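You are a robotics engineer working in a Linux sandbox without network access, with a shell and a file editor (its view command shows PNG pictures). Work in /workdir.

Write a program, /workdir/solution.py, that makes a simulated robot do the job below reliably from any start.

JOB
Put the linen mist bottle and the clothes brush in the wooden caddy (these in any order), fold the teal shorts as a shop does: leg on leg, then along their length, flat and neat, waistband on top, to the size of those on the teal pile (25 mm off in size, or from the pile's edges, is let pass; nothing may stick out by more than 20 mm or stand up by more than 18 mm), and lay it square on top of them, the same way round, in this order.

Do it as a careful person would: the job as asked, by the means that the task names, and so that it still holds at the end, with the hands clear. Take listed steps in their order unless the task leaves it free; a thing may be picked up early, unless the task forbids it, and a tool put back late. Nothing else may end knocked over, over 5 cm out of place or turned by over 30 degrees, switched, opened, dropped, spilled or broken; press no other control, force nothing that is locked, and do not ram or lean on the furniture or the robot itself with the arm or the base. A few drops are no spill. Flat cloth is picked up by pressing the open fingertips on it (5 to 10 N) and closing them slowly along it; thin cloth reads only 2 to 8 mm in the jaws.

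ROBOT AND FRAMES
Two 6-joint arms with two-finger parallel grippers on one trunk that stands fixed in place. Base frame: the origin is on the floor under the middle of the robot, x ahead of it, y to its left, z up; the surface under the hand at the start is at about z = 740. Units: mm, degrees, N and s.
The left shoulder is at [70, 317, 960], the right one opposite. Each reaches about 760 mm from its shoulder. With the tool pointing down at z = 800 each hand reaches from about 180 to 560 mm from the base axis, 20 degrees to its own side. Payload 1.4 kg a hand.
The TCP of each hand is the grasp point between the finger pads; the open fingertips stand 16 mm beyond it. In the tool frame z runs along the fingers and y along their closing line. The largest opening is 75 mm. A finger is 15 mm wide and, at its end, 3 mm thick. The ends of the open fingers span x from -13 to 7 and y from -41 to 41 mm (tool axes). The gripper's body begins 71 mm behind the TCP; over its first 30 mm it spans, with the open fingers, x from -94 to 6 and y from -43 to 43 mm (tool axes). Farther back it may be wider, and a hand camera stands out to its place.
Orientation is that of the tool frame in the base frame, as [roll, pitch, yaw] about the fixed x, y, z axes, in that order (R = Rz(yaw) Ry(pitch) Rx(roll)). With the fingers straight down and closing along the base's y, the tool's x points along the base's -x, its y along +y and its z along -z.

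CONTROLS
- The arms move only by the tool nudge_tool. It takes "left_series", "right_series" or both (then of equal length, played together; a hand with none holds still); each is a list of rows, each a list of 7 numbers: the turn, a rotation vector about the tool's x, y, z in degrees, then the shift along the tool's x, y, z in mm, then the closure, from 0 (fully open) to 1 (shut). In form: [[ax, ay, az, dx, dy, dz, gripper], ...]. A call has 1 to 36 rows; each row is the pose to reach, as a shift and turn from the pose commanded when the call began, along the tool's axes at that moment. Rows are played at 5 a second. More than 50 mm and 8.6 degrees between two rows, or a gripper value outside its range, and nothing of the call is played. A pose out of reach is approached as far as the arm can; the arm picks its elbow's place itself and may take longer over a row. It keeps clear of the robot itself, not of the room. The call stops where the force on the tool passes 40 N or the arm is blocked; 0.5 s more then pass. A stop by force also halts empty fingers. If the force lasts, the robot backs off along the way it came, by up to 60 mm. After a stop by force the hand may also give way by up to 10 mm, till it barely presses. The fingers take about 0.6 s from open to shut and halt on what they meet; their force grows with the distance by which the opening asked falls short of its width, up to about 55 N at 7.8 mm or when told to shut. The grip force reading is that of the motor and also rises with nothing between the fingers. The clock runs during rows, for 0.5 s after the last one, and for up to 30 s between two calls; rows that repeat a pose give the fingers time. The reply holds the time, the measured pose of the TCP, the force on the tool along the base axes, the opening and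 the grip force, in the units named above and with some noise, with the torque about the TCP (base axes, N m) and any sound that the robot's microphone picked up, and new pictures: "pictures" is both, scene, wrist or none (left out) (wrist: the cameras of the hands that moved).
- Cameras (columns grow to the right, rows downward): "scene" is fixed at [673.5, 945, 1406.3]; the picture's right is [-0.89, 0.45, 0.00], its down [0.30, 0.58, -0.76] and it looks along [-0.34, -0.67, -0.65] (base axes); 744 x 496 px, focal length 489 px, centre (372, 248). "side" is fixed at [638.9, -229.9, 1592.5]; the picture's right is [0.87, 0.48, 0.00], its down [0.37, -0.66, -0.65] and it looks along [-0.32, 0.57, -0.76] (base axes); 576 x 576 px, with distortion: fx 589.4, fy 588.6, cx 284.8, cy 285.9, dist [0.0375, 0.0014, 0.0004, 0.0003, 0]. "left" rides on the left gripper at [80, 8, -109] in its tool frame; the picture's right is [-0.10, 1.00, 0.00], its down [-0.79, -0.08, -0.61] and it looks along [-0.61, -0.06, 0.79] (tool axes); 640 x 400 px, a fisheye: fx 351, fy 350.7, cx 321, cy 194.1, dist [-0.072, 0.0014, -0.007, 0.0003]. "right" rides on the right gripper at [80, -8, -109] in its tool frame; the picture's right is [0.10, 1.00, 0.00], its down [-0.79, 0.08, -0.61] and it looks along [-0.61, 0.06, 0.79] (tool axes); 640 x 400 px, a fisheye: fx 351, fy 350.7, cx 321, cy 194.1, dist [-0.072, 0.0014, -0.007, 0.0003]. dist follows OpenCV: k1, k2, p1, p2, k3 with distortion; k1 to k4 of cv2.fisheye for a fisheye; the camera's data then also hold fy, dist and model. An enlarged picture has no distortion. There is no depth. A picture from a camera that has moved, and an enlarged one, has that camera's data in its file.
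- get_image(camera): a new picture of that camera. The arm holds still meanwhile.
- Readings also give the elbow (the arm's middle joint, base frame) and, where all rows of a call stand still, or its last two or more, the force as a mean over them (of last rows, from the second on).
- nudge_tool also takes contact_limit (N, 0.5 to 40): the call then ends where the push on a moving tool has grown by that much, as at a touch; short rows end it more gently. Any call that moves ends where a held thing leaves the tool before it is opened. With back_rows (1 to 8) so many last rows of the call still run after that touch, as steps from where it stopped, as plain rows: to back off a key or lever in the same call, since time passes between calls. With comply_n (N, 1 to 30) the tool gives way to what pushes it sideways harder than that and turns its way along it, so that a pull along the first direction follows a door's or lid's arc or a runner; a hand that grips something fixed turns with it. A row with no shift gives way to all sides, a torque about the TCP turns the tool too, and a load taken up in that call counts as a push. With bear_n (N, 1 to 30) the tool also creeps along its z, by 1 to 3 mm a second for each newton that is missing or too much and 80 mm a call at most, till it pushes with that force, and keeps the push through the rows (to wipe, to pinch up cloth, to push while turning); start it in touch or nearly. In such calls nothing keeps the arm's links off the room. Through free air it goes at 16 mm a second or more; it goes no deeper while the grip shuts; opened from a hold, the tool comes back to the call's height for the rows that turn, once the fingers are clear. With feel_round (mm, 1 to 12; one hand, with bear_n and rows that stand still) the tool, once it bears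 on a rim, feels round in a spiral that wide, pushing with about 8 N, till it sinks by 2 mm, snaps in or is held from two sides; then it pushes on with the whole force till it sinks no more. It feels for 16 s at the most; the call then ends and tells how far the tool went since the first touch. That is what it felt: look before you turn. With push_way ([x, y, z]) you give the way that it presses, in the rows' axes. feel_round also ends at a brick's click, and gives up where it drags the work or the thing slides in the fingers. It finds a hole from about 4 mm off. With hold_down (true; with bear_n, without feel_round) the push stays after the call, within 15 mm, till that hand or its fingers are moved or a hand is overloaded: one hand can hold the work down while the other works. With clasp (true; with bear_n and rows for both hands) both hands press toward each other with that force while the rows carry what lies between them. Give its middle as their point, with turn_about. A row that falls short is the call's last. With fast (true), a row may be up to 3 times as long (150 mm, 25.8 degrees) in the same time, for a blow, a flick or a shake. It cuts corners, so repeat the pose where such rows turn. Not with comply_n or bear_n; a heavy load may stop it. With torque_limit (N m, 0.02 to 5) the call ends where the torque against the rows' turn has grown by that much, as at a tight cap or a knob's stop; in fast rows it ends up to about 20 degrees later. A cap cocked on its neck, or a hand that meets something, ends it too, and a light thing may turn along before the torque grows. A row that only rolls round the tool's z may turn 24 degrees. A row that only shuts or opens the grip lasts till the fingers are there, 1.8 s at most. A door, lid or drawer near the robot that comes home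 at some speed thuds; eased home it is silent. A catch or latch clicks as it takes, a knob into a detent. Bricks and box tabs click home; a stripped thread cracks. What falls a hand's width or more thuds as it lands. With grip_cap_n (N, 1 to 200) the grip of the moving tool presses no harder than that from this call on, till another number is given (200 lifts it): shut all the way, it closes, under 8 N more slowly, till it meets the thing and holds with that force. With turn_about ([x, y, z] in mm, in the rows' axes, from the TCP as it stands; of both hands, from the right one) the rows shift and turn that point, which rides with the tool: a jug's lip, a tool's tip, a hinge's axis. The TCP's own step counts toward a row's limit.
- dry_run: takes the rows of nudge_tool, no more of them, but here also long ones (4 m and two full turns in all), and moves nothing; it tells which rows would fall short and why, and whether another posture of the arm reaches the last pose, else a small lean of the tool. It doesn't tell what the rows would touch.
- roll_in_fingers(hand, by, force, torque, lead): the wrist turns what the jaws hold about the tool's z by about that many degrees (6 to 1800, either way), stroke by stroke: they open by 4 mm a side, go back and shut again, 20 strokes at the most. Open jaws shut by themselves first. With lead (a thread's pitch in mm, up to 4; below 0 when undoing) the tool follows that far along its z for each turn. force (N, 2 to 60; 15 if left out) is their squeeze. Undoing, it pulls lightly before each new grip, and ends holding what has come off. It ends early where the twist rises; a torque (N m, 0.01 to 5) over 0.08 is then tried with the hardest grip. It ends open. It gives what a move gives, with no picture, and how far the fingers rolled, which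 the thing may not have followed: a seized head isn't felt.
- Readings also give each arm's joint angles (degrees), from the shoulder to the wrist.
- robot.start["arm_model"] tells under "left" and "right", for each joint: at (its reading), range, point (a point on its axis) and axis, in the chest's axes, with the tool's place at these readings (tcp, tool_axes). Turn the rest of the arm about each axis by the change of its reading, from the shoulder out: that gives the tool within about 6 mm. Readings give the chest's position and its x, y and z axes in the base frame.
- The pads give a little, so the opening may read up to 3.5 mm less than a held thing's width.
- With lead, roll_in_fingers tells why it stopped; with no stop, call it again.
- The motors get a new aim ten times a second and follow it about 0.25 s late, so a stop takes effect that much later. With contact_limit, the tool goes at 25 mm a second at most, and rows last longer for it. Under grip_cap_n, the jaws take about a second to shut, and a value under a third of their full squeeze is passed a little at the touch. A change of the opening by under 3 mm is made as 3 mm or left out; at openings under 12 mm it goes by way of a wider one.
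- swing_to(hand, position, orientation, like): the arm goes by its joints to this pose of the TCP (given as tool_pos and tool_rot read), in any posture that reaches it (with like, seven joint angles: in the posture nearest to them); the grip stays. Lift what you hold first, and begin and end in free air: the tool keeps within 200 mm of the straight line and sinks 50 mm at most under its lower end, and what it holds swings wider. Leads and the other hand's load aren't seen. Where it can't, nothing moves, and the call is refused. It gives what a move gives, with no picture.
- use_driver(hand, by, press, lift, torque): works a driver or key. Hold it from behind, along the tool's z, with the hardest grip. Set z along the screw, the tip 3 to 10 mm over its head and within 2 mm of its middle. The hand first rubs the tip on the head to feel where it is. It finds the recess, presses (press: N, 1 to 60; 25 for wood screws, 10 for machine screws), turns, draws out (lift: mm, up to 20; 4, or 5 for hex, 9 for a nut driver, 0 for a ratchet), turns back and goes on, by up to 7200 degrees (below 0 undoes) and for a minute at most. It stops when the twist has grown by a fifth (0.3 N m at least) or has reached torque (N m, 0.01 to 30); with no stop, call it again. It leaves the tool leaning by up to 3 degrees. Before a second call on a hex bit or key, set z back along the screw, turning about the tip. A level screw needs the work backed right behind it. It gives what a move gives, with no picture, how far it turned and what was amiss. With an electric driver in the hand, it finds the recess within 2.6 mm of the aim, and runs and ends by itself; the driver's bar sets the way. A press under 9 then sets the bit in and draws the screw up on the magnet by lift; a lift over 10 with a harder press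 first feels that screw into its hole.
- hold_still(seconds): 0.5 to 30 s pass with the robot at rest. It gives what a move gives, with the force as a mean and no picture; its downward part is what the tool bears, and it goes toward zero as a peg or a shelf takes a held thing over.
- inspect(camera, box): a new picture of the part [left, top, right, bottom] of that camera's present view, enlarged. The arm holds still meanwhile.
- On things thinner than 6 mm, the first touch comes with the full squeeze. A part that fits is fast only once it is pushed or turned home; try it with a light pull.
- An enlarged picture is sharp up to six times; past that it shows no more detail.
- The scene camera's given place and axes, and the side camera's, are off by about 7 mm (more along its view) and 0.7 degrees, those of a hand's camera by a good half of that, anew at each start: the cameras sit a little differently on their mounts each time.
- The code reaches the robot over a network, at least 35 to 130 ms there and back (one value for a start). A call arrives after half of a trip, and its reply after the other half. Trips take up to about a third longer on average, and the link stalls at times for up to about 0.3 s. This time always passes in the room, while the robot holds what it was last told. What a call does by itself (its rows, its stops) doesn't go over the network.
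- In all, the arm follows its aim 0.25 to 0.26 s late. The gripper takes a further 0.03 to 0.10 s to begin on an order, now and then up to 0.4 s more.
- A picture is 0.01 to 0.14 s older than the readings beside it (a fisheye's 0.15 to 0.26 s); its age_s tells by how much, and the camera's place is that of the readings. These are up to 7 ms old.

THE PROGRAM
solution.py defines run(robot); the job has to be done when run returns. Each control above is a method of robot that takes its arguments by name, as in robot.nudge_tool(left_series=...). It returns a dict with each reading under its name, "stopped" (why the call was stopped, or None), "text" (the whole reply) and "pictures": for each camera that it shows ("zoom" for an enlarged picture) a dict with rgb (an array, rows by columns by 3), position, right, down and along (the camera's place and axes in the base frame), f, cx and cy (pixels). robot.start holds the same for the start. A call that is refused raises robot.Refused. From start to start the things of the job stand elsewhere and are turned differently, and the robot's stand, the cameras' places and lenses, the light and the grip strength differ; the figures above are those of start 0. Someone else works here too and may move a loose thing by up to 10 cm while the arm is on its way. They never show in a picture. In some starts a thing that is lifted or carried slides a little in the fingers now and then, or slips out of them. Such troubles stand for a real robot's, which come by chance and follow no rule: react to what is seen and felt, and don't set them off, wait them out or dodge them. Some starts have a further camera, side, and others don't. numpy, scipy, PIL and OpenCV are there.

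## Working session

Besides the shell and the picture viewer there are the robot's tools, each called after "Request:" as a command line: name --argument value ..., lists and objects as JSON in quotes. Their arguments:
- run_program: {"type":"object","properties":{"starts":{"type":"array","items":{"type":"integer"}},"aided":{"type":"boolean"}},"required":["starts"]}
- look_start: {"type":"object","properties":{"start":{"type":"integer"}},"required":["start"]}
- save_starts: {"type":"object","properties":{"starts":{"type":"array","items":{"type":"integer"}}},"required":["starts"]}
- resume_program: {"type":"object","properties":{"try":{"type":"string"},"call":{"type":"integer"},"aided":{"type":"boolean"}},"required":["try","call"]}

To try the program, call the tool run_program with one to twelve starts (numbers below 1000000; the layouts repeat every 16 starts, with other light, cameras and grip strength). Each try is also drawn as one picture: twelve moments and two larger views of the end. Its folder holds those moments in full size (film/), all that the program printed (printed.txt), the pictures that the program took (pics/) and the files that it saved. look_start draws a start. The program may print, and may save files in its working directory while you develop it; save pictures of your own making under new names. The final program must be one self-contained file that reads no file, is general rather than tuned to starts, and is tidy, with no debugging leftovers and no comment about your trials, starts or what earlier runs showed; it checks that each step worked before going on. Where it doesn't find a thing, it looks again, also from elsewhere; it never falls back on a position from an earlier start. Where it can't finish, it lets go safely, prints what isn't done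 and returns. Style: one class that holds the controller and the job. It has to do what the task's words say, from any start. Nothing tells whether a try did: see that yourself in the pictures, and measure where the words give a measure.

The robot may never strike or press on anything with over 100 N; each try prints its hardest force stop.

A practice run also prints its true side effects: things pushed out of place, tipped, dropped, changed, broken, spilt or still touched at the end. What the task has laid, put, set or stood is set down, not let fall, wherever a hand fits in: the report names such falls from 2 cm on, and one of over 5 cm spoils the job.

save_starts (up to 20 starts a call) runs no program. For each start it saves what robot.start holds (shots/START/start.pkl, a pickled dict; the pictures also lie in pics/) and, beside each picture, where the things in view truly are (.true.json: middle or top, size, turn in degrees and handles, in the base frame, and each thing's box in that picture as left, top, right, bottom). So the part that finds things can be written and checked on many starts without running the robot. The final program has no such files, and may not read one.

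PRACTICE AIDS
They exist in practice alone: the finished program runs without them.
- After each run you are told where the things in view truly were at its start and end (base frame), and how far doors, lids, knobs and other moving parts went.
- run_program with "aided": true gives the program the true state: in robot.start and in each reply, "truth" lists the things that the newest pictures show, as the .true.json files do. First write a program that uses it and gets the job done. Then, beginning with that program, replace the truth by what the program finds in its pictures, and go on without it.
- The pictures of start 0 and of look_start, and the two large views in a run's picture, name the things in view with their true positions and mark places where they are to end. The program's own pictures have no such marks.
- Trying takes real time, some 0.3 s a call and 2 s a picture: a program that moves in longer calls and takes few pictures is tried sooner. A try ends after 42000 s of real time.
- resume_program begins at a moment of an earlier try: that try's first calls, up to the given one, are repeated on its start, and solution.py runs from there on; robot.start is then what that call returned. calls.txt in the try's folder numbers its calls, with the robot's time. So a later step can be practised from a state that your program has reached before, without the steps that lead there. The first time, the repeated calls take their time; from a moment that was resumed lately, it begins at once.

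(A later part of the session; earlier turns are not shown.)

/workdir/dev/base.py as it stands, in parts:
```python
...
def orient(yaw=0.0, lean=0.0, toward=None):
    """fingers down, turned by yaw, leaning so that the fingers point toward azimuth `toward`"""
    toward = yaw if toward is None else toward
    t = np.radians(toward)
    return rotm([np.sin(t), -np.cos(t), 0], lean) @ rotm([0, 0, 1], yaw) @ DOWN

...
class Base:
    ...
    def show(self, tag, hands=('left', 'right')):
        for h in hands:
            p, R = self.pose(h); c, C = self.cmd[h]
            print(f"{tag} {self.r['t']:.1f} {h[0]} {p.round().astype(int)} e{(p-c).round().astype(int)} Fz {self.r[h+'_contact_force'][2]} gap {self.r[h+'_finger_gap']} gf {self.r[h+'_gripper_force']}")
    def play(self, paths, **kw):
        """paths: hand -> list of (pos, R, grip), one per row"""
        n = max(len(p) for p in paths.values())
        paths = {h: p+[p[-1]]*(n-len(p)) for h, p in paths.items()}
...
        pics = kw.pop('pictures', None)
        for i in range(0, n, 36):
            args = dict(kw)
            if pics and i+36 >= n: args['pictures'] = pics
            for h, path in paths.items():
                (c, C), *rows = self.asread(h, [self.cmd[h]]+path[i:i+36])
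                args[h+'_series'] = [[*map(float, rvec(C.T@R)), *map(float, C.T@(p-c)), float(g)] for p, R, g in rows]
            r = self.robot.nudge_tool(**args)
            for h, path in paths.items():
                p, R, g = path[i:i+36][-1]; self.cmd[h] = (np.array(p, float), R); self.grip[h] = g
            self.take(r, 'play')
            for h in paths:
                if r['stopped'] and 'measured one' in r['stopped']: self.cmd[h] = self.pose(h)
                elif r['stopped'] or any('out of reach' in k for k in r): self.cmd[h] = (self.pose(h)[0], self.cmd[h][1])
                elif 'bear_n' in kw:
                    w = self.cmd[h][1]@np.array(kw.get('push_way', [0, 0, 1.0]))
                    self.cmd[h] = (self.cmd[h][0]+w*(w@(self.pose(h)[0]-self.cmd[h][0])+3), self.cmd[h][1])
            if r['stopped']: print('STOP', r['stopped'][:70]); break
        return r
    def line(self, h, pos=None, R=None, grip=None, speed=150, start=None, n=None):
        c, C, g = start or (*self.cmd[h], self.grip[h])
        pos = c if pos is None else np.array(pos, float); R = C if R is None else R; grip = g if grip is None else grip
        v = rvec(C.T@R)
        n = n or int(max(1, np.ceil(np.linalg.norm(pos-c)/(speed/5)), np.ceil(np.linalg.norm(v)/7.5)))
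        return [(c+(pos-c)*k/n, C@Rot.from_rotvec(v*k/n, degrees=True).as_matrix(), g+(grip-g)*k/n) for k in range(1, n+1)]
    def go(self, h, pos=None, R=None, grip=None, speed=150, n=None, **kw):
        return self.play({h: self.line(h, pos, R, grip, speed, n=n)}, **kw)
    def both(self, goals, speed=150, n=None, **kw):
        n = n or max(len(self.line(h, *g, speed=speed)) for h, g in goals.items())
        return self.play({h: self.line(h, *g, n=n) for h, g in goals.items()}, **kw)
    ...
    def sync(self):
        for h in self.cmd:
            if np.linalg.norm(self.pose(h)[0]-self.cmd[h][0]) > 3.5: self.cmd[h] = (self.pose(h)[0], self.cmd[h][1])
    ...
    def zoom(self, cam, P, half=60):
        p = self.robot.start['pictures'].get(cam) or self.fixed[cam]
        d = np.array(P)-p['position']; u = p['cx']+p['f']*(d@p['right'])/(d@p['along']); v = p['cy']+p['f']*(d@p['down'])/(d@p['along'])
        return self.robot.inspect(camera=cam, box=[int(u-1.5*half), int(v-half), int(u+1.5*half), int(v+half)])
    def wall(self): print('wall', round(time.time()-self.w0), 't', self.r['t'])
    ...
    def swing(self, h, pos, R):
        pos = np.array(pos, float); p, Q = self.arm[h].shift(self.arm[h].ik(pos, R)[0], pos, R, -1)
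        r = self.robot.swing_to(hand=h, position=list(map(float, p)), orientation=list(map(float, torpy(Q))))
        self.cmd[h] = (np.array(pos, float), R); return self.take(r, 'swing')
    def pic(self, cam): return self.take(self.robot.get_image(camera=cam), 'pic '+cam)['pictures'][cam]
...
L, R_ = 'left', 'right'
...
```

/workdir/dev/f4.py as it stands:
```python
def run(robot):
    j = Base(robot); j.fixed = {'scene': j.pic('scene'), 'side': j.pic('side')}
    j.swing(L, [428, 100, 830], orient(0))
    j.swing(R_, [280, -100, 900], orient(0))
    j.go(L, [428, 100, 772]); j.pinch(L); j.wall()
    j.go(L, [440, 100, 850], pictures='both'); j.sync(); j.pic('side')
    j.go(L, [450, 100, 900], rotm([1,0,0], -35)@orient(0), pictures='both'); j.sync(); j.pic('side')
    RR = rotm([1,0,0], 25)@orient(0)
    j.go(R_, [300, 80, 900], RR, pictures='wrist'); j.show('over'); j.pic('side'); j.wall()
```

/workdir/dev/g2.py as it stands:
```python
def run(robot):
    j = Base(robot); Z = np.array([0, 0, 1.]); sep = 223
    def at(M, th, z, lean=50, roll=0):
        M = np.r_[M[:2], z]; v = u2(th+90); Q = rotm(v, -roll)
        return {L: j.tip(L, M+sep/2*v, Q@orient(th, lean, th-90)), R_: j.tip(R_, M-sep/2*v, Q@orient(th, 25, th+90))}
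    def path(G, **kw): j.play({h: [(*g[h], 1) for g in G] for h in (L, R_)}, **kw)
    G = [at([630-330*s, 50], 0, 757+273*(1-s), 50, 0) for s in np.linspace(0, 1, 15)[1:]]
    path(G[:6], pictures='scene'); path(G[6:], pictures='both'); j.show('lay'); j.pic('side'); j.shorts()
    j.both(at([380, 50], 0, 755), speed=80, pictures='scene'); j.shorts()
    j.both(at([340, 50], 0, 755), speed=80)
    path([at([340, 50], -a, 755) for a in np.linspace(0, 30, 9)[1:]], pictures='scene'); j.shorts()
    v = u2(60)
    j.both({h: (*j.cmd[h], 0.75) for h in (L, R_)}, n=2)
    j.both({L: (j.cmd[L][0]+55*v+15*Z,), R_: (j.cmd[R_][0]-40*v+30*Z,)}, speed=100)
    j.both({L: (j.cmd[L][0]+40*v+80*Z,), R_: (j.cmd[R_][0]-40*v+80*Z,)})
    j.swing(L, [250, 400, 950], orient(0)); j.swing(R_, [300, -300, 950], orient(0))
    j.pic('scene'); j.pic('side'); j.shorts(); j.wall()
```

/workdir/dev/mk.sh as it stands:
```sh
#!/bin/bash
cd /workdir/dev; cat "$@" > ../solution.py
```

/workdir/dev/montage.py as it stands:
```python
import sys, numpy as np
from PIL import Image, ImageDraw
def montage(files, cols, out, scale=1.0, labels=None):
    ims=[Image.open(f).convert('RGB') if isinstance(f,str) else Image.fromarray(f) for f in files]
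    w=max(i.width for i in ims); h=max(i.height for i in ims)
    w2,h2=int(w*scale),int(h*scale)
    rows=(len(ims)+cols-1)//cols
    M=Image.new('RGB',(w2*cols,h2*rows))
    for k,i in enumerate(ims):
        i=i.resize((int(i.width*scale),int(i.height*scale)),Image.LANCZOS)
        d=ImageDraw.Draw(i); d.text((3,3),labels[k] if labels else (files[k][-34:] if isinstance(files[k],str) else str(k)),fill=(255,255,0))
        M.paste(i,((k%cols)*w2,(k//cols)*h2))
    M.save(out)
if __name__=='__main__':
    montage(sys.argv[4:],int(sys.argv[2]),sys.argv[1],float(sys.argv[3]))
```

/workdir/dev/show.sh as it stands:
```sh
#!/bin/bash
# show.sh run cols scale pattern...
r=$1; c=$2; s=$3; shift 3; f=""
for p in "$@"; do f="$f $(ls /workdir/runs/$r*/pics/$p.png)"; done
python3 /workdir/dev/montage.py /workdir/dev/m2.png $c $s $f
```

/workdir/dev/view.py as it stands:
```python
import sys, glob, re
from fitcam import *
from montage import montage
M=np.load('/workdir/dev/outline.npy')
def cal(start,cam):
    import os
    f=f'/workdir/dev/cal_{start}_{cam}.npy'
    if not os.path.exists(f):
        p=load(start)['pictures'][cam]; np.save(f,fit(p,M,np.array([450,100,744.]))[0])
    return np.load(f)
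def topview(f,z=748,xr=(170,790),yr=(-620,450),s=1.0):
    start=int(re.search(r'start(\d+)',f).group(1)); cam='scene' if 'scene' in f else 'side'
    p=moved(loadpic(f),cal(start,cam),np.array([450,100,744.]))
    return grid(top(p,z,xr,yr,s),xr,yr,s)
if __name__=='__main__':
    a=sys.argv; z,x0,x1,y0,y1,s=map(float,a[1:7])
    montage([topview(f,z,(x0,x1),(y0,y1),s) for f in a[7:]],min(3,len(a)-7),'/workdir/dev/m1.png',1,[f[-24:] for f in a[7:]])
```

View /workdir/dev/m2.png

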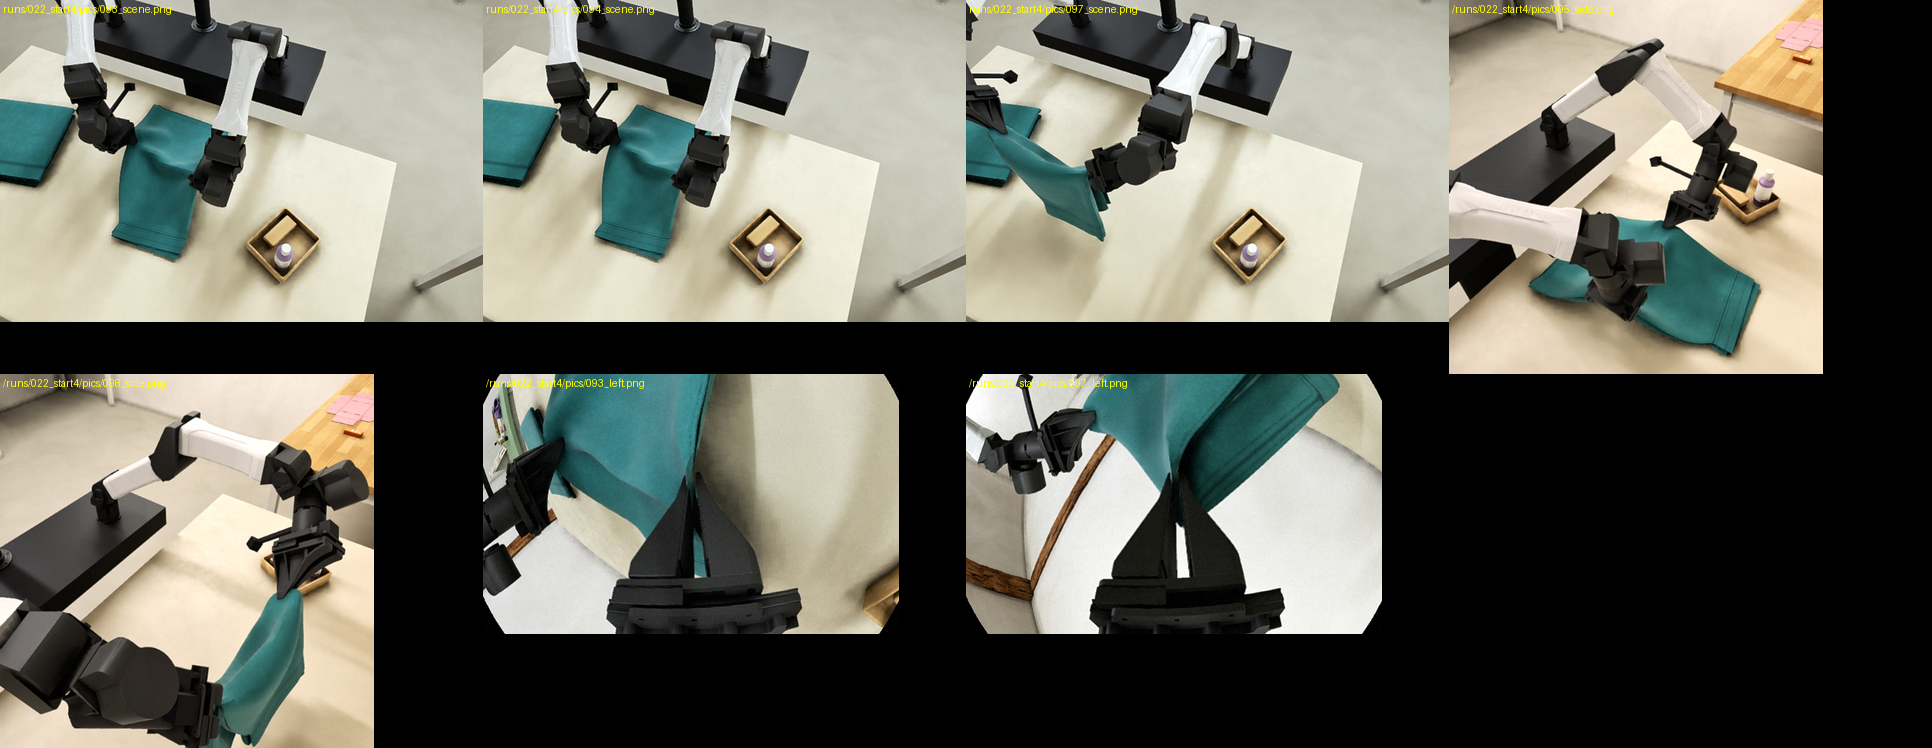

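```bash
cd /workdir/dev; python3 - <<'E'
s=open('base.py').read()
s=s.replace('''        pics = kw.pop('pictures', None)
''','''        fine = {h: [] for h in paths}; last = {h: (*self.cmd[h], self.grip[h]) for h in paths}
        for k in range(n):
            m = max(len(self.line(h, *paths[h][k], speed=230, start=last[h])) for h in paths)
            if kw.get('fast'): m = 1
            for h in paths: fine[h] += self.line(h, *paths[h][k], start=last[h], n=m); last[h] = paths[h][k]
        paths = fine; n = len(paths[h])
        pics = kw.pop('pictures', None)
''').replace("np.linalg.norm(v)/7)","np.linalg.norm(v)/7.5)")
open('base.py','w').write(s)
s=open('g2.py').read()
s=s.replace("    j.both(at([540, 100], 0, 950), speed=200)\n","").replace("    j.both(at([630, 50], 0, 1030), speed=200, pictures='both'); j.show('lift'); j.sync(); j.pic('side')\n","").replace("; j.fixed = {'scene': j.pic('scene'), 'side': j.pic('side')}","")
open('g2.py','w').write(s)
E
./mk.sh base.py g2.py
```

```text
(no output)
```

Request:
resume_program --try "022_start4" --call 72 --aided true

```text
start 4: the program ran to its end; ended at 135 s after 13 calls; force stops 0; side effects: none; picture: runs/023_start4/film.png
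truly, at the start (base frame, mm): linen mist bottle middle [400.0, 465.0, 799.0], turned -82.0 degrees; wooden caddy top [556.0, 512.0, 746.0], turned -114.0 degrees; clothes brush middle [377.0, 578.0, 754.0], turned 20.0 degrees; teal shorts middle [458.0, 100.0, 743.0], its own corners (two of the hem, then the upper outer ends) [[220.0, 417.0, 746.0], [220.0, -217.0, 746.0], [700.0, -98.0, 747.0], [699.0, 295.0, 751.0]], the middle of its top edge [700.0, 100.0, 742.0], 100% lying open; wooden caddy middle [556.0, 512.0, 757.0], turned -114.0 degrees
truly, at the end (base frame, mm): linen mist bottle middle [602.0, 523.0, 805.0], turned -84.0 degrees; wooden caddy top [556.0, 512.0, 746.0], turned -114.0 degrees; clothes brush middle [533.0, 494.0, 760.0], turned -25.0 degrees; teal shorts middle [427.0, 16.0, 750.0], its own corners (two of the hem, then the upper outer ends) [[424.0, -162.0, 752.0], [376.0, -149.0, 741.0], [563.0, -101.0, 756.0], [549.0, -99.0, 743.0]], the middle of its top edge [626.0, 68.0, 742.0], 33% lying open; folded teal shorts middle [560.0, -382.0, 764.0], turned -76.0 degrees; folded teal shorts middle [556.0, -387.0, 748.0], turned -78.0 degrees; wooden caddy middle [556.0, 512.0, 757.0], turned -114.0 degrees
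lay 118.0 l [310 171 768] e[10 -3  1] Fz 2.5 gap 4.2 gf 18.8
lay 118.0 r [309 -66 771] e[ 9  2 -1] Fz -1.1 gap 3.8 gf 10.7
{'own_corners': [[473.0, -110.0, 752.0], [424.0, -120.0, 741.0], [574.0, 2.0, 757.0], [560.0, -3.0, 744.0]], 'neck': [560.0, 182.0, 743.0], 'top_z': 779.0, 'lies_open': 0.33}
{'own_corners': [[533.0, -111.0, 752.0], [484.0, -119.0, 741.0], [634.0, 3.0, 756.0], [620.0, -1.0, 743.0]], 'neck': [619.0, 182.0, 742.0], 'top_z': 782.0, 'lies_open': 0.32}
{'own_corners': [[425.0, -162.0, 752.0], [376.0, -149.0, 741.0], [563.0, -101.0, 756.0], [549.0, -99.0, 743.0]], 'neck': [626.0, 68.0, 743.0], 'top_z': 785.0, 'lies_open': 0.33}
SHORT left  row 1 (row 1: joint 4 at its end (1 is at the shoulder); short by 20.0 mm and 0.0 degrees)
{'own_corners': [[424.0, -162.0, 752.0], [376.0, -149.0, 741.0], [563.0, -101.0, 756.0], [549.0, -99.0, 743.0]], 'neck': [626.0, 68.0, 742.0], 'top_z': 779.0, 'lies_open': 0.33}
wall 322 t 134.4
```

```bash
cd /workdir/dev; ./show.sh 023 4 0.65 '*_scene' '*_side' '*_left'; tail -n +72 ../runs/023*/calls.txt | cut -d' ' -f1,4 | tr '\n' ';'
```

```text
72 nudge_tool;73 nudge_tool;74 nudge_tool;75 get_image;76 nudge_tool;77 nudge_tool;78 nudge_tool;79 nudge_tool;80 nudge_tool;81 nudge_tool;82 swing_to;83 swing_to;84 get_image;85 get_image;
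```

View /workdir/dev/m2.png

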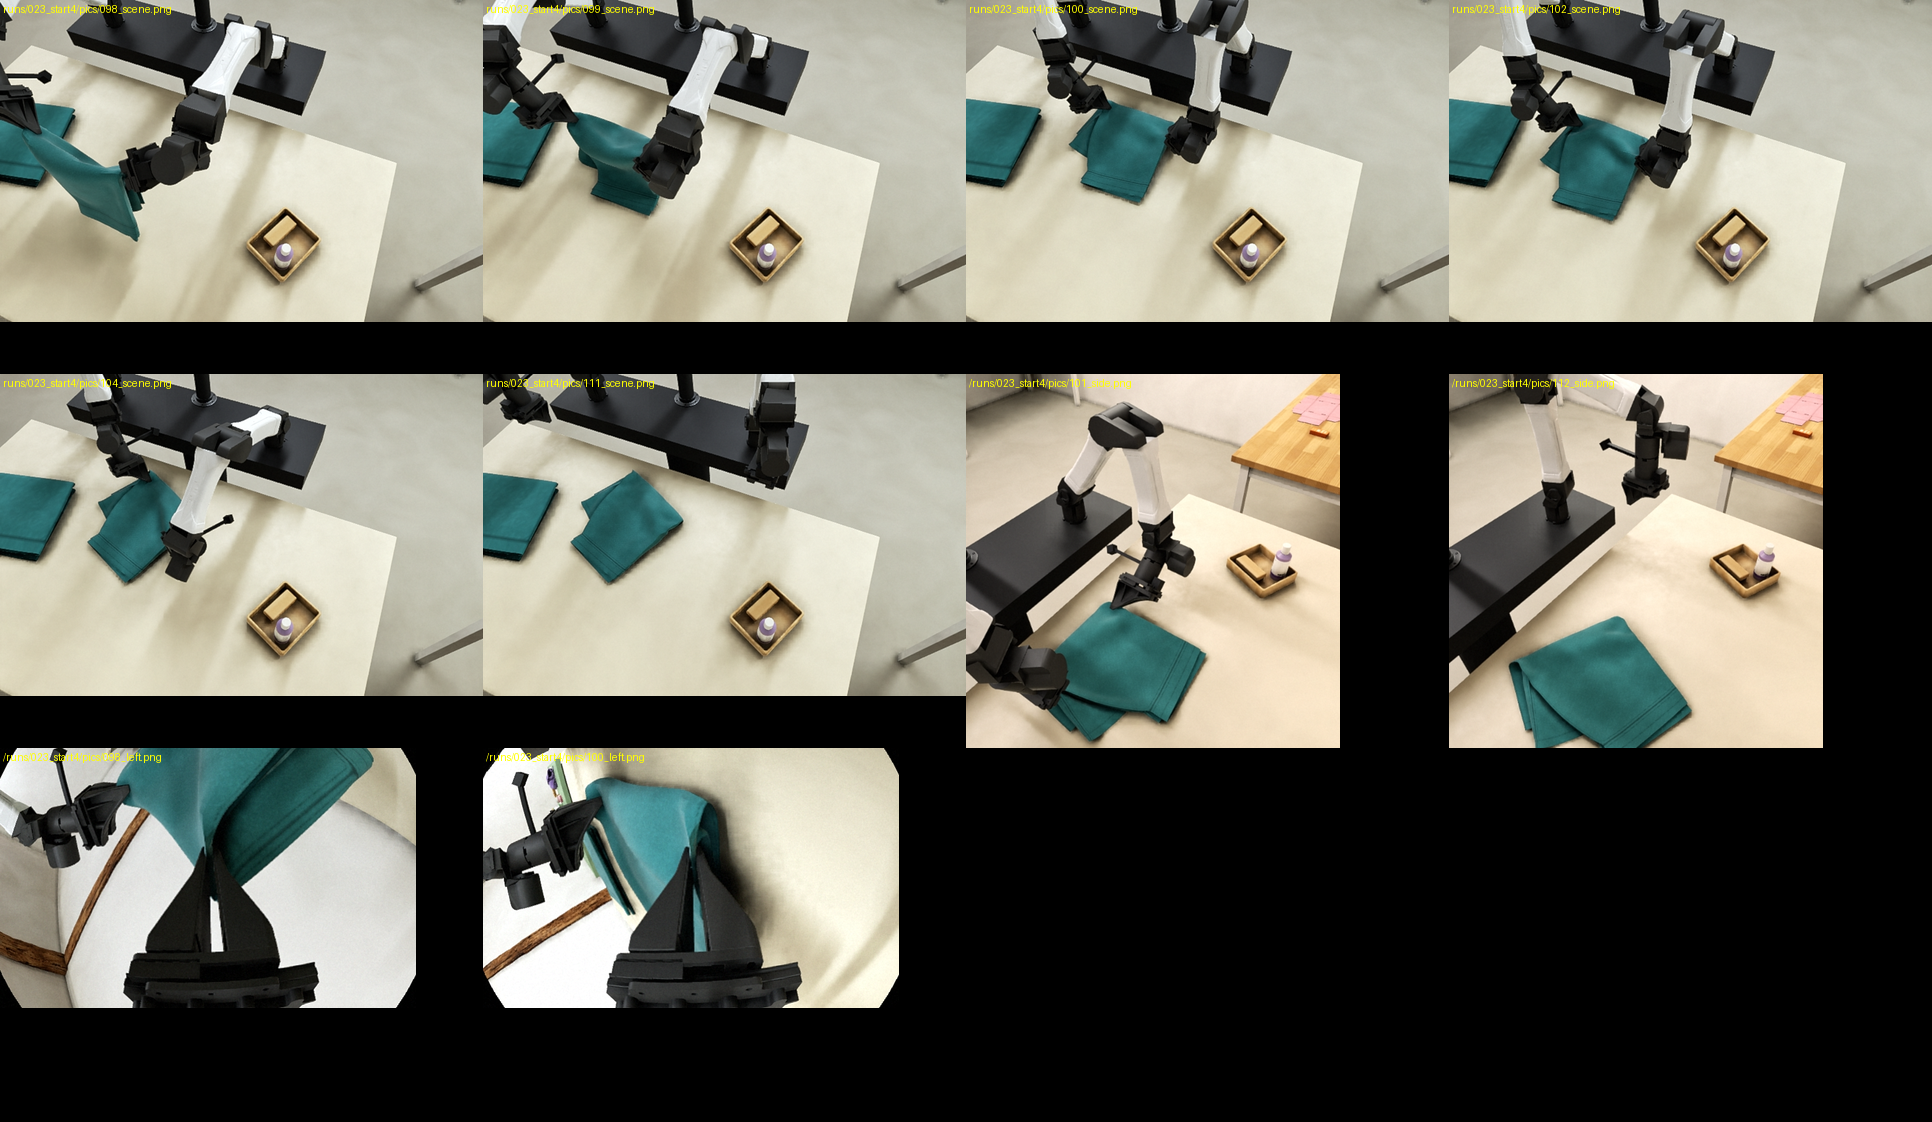

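```bash
cd /workdir/dev
python3 view.py 755 230 680 -230 220 0.6 ../runs/023_start4/pics/111_scene.png ../runs/023_start4/pics/112_side.png; cat > g3.py <<'E'
def run(robot):
    j = Base(robot); j.fixed = {'scene': j.pic('scene'), 'side': j.pic('side')}
    j.zoom('side', [400, -20, 760], 90); j.zoom('scene', [400, 0, 760], 90)
    j.swing(R_, [290, -230, 900], orient(50, 0)); j.go(R_, [260, -210, 800], orient(50, 35)); j.pic(R_)
    j.go(R_, [290, -230, 900], orient(50, 0))
    j.swing(L, [290, 200, 900], orient(-50, 0)); j.go(L, [290, 200, 800], orient(-50, 35)); j.pic(L)
    j.wall()
E
./mk.sh base.py g3.py
```

```text
(no output)
```

Request:
resume_program --try "023_start4" --call 83 --aided true

```text
start 4: the program ran to its end; ended at 142 s after 11 calls; force stops 1, the hardest at 58 N; side effects: none; picture: runs/024_start4/film.png
truly, at the start (base frame, mm): linen mist bottle middle [400.0, 465.0, 799.0], turned -82.0 degrees; wooden caddy top [556.0, 512.0, 746.0], turned -114.0 degrees; clothes brush middle [377.0, 578.0, 754.0], turned 20.0 degrees; teal shorts middle [458.0, 100.0, 743.0], its own corners (two of the hem, then the upper outer ends) [[220.0, 417.0, 746.0], [220.0, -217.0, 746.0], [700.0, -98.0, 747.0], [699.0, 295.0, 751.0]], the middle of its top edge [700.0, 100.0, 742.0], 100% lying open; wooden caddy middle [556.0, 512.0, 757.0], turned -114.0 degrees
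truly, at the end (base frame, mm): linen mist bottle middle [602.0, 523.0, 805.0], turned -84.0 degrees; wooden caddy top [556.0, 512.0, 746.0], turned -114.0 degrees; clothes brush middle [533.0, 494.0, 760.0], turned -25.0 degrees; teal shorts middle [427.0, 16.0, 750.0], its own corners (two of the hem, then the upper outer ends) [[424.0, -162.0, 752.0], [376.0, -149.0, 741.0], [563.0, -101.0, 756.0], [549.0, -99.0, 743.0]], the middle of its top edge [626.0, 68.0, 742.0], 33% lying open; folded teal shorts middle [560.0, -382.0, 764.0], turned -76.0 degrees; folded teal shorts middle [556.0, -387.0, 748.0], turned -78.0 degrees; wooden caddy middle [556.0, 512.0, 757.0], turned -114.0 degrees
STOP stopped in row 5 (right hand): the force on the tool passed its limit 
wall 11 t 142.3
```

```bash
cd /workdir/dev; python3 montage.py m2.png 3 0.9 ../runs/024*/pics/*zoom.png ../runs/024*/pics/*_right.png ../runs/024*/pics/*_left.png
```

```text
(no output)
```

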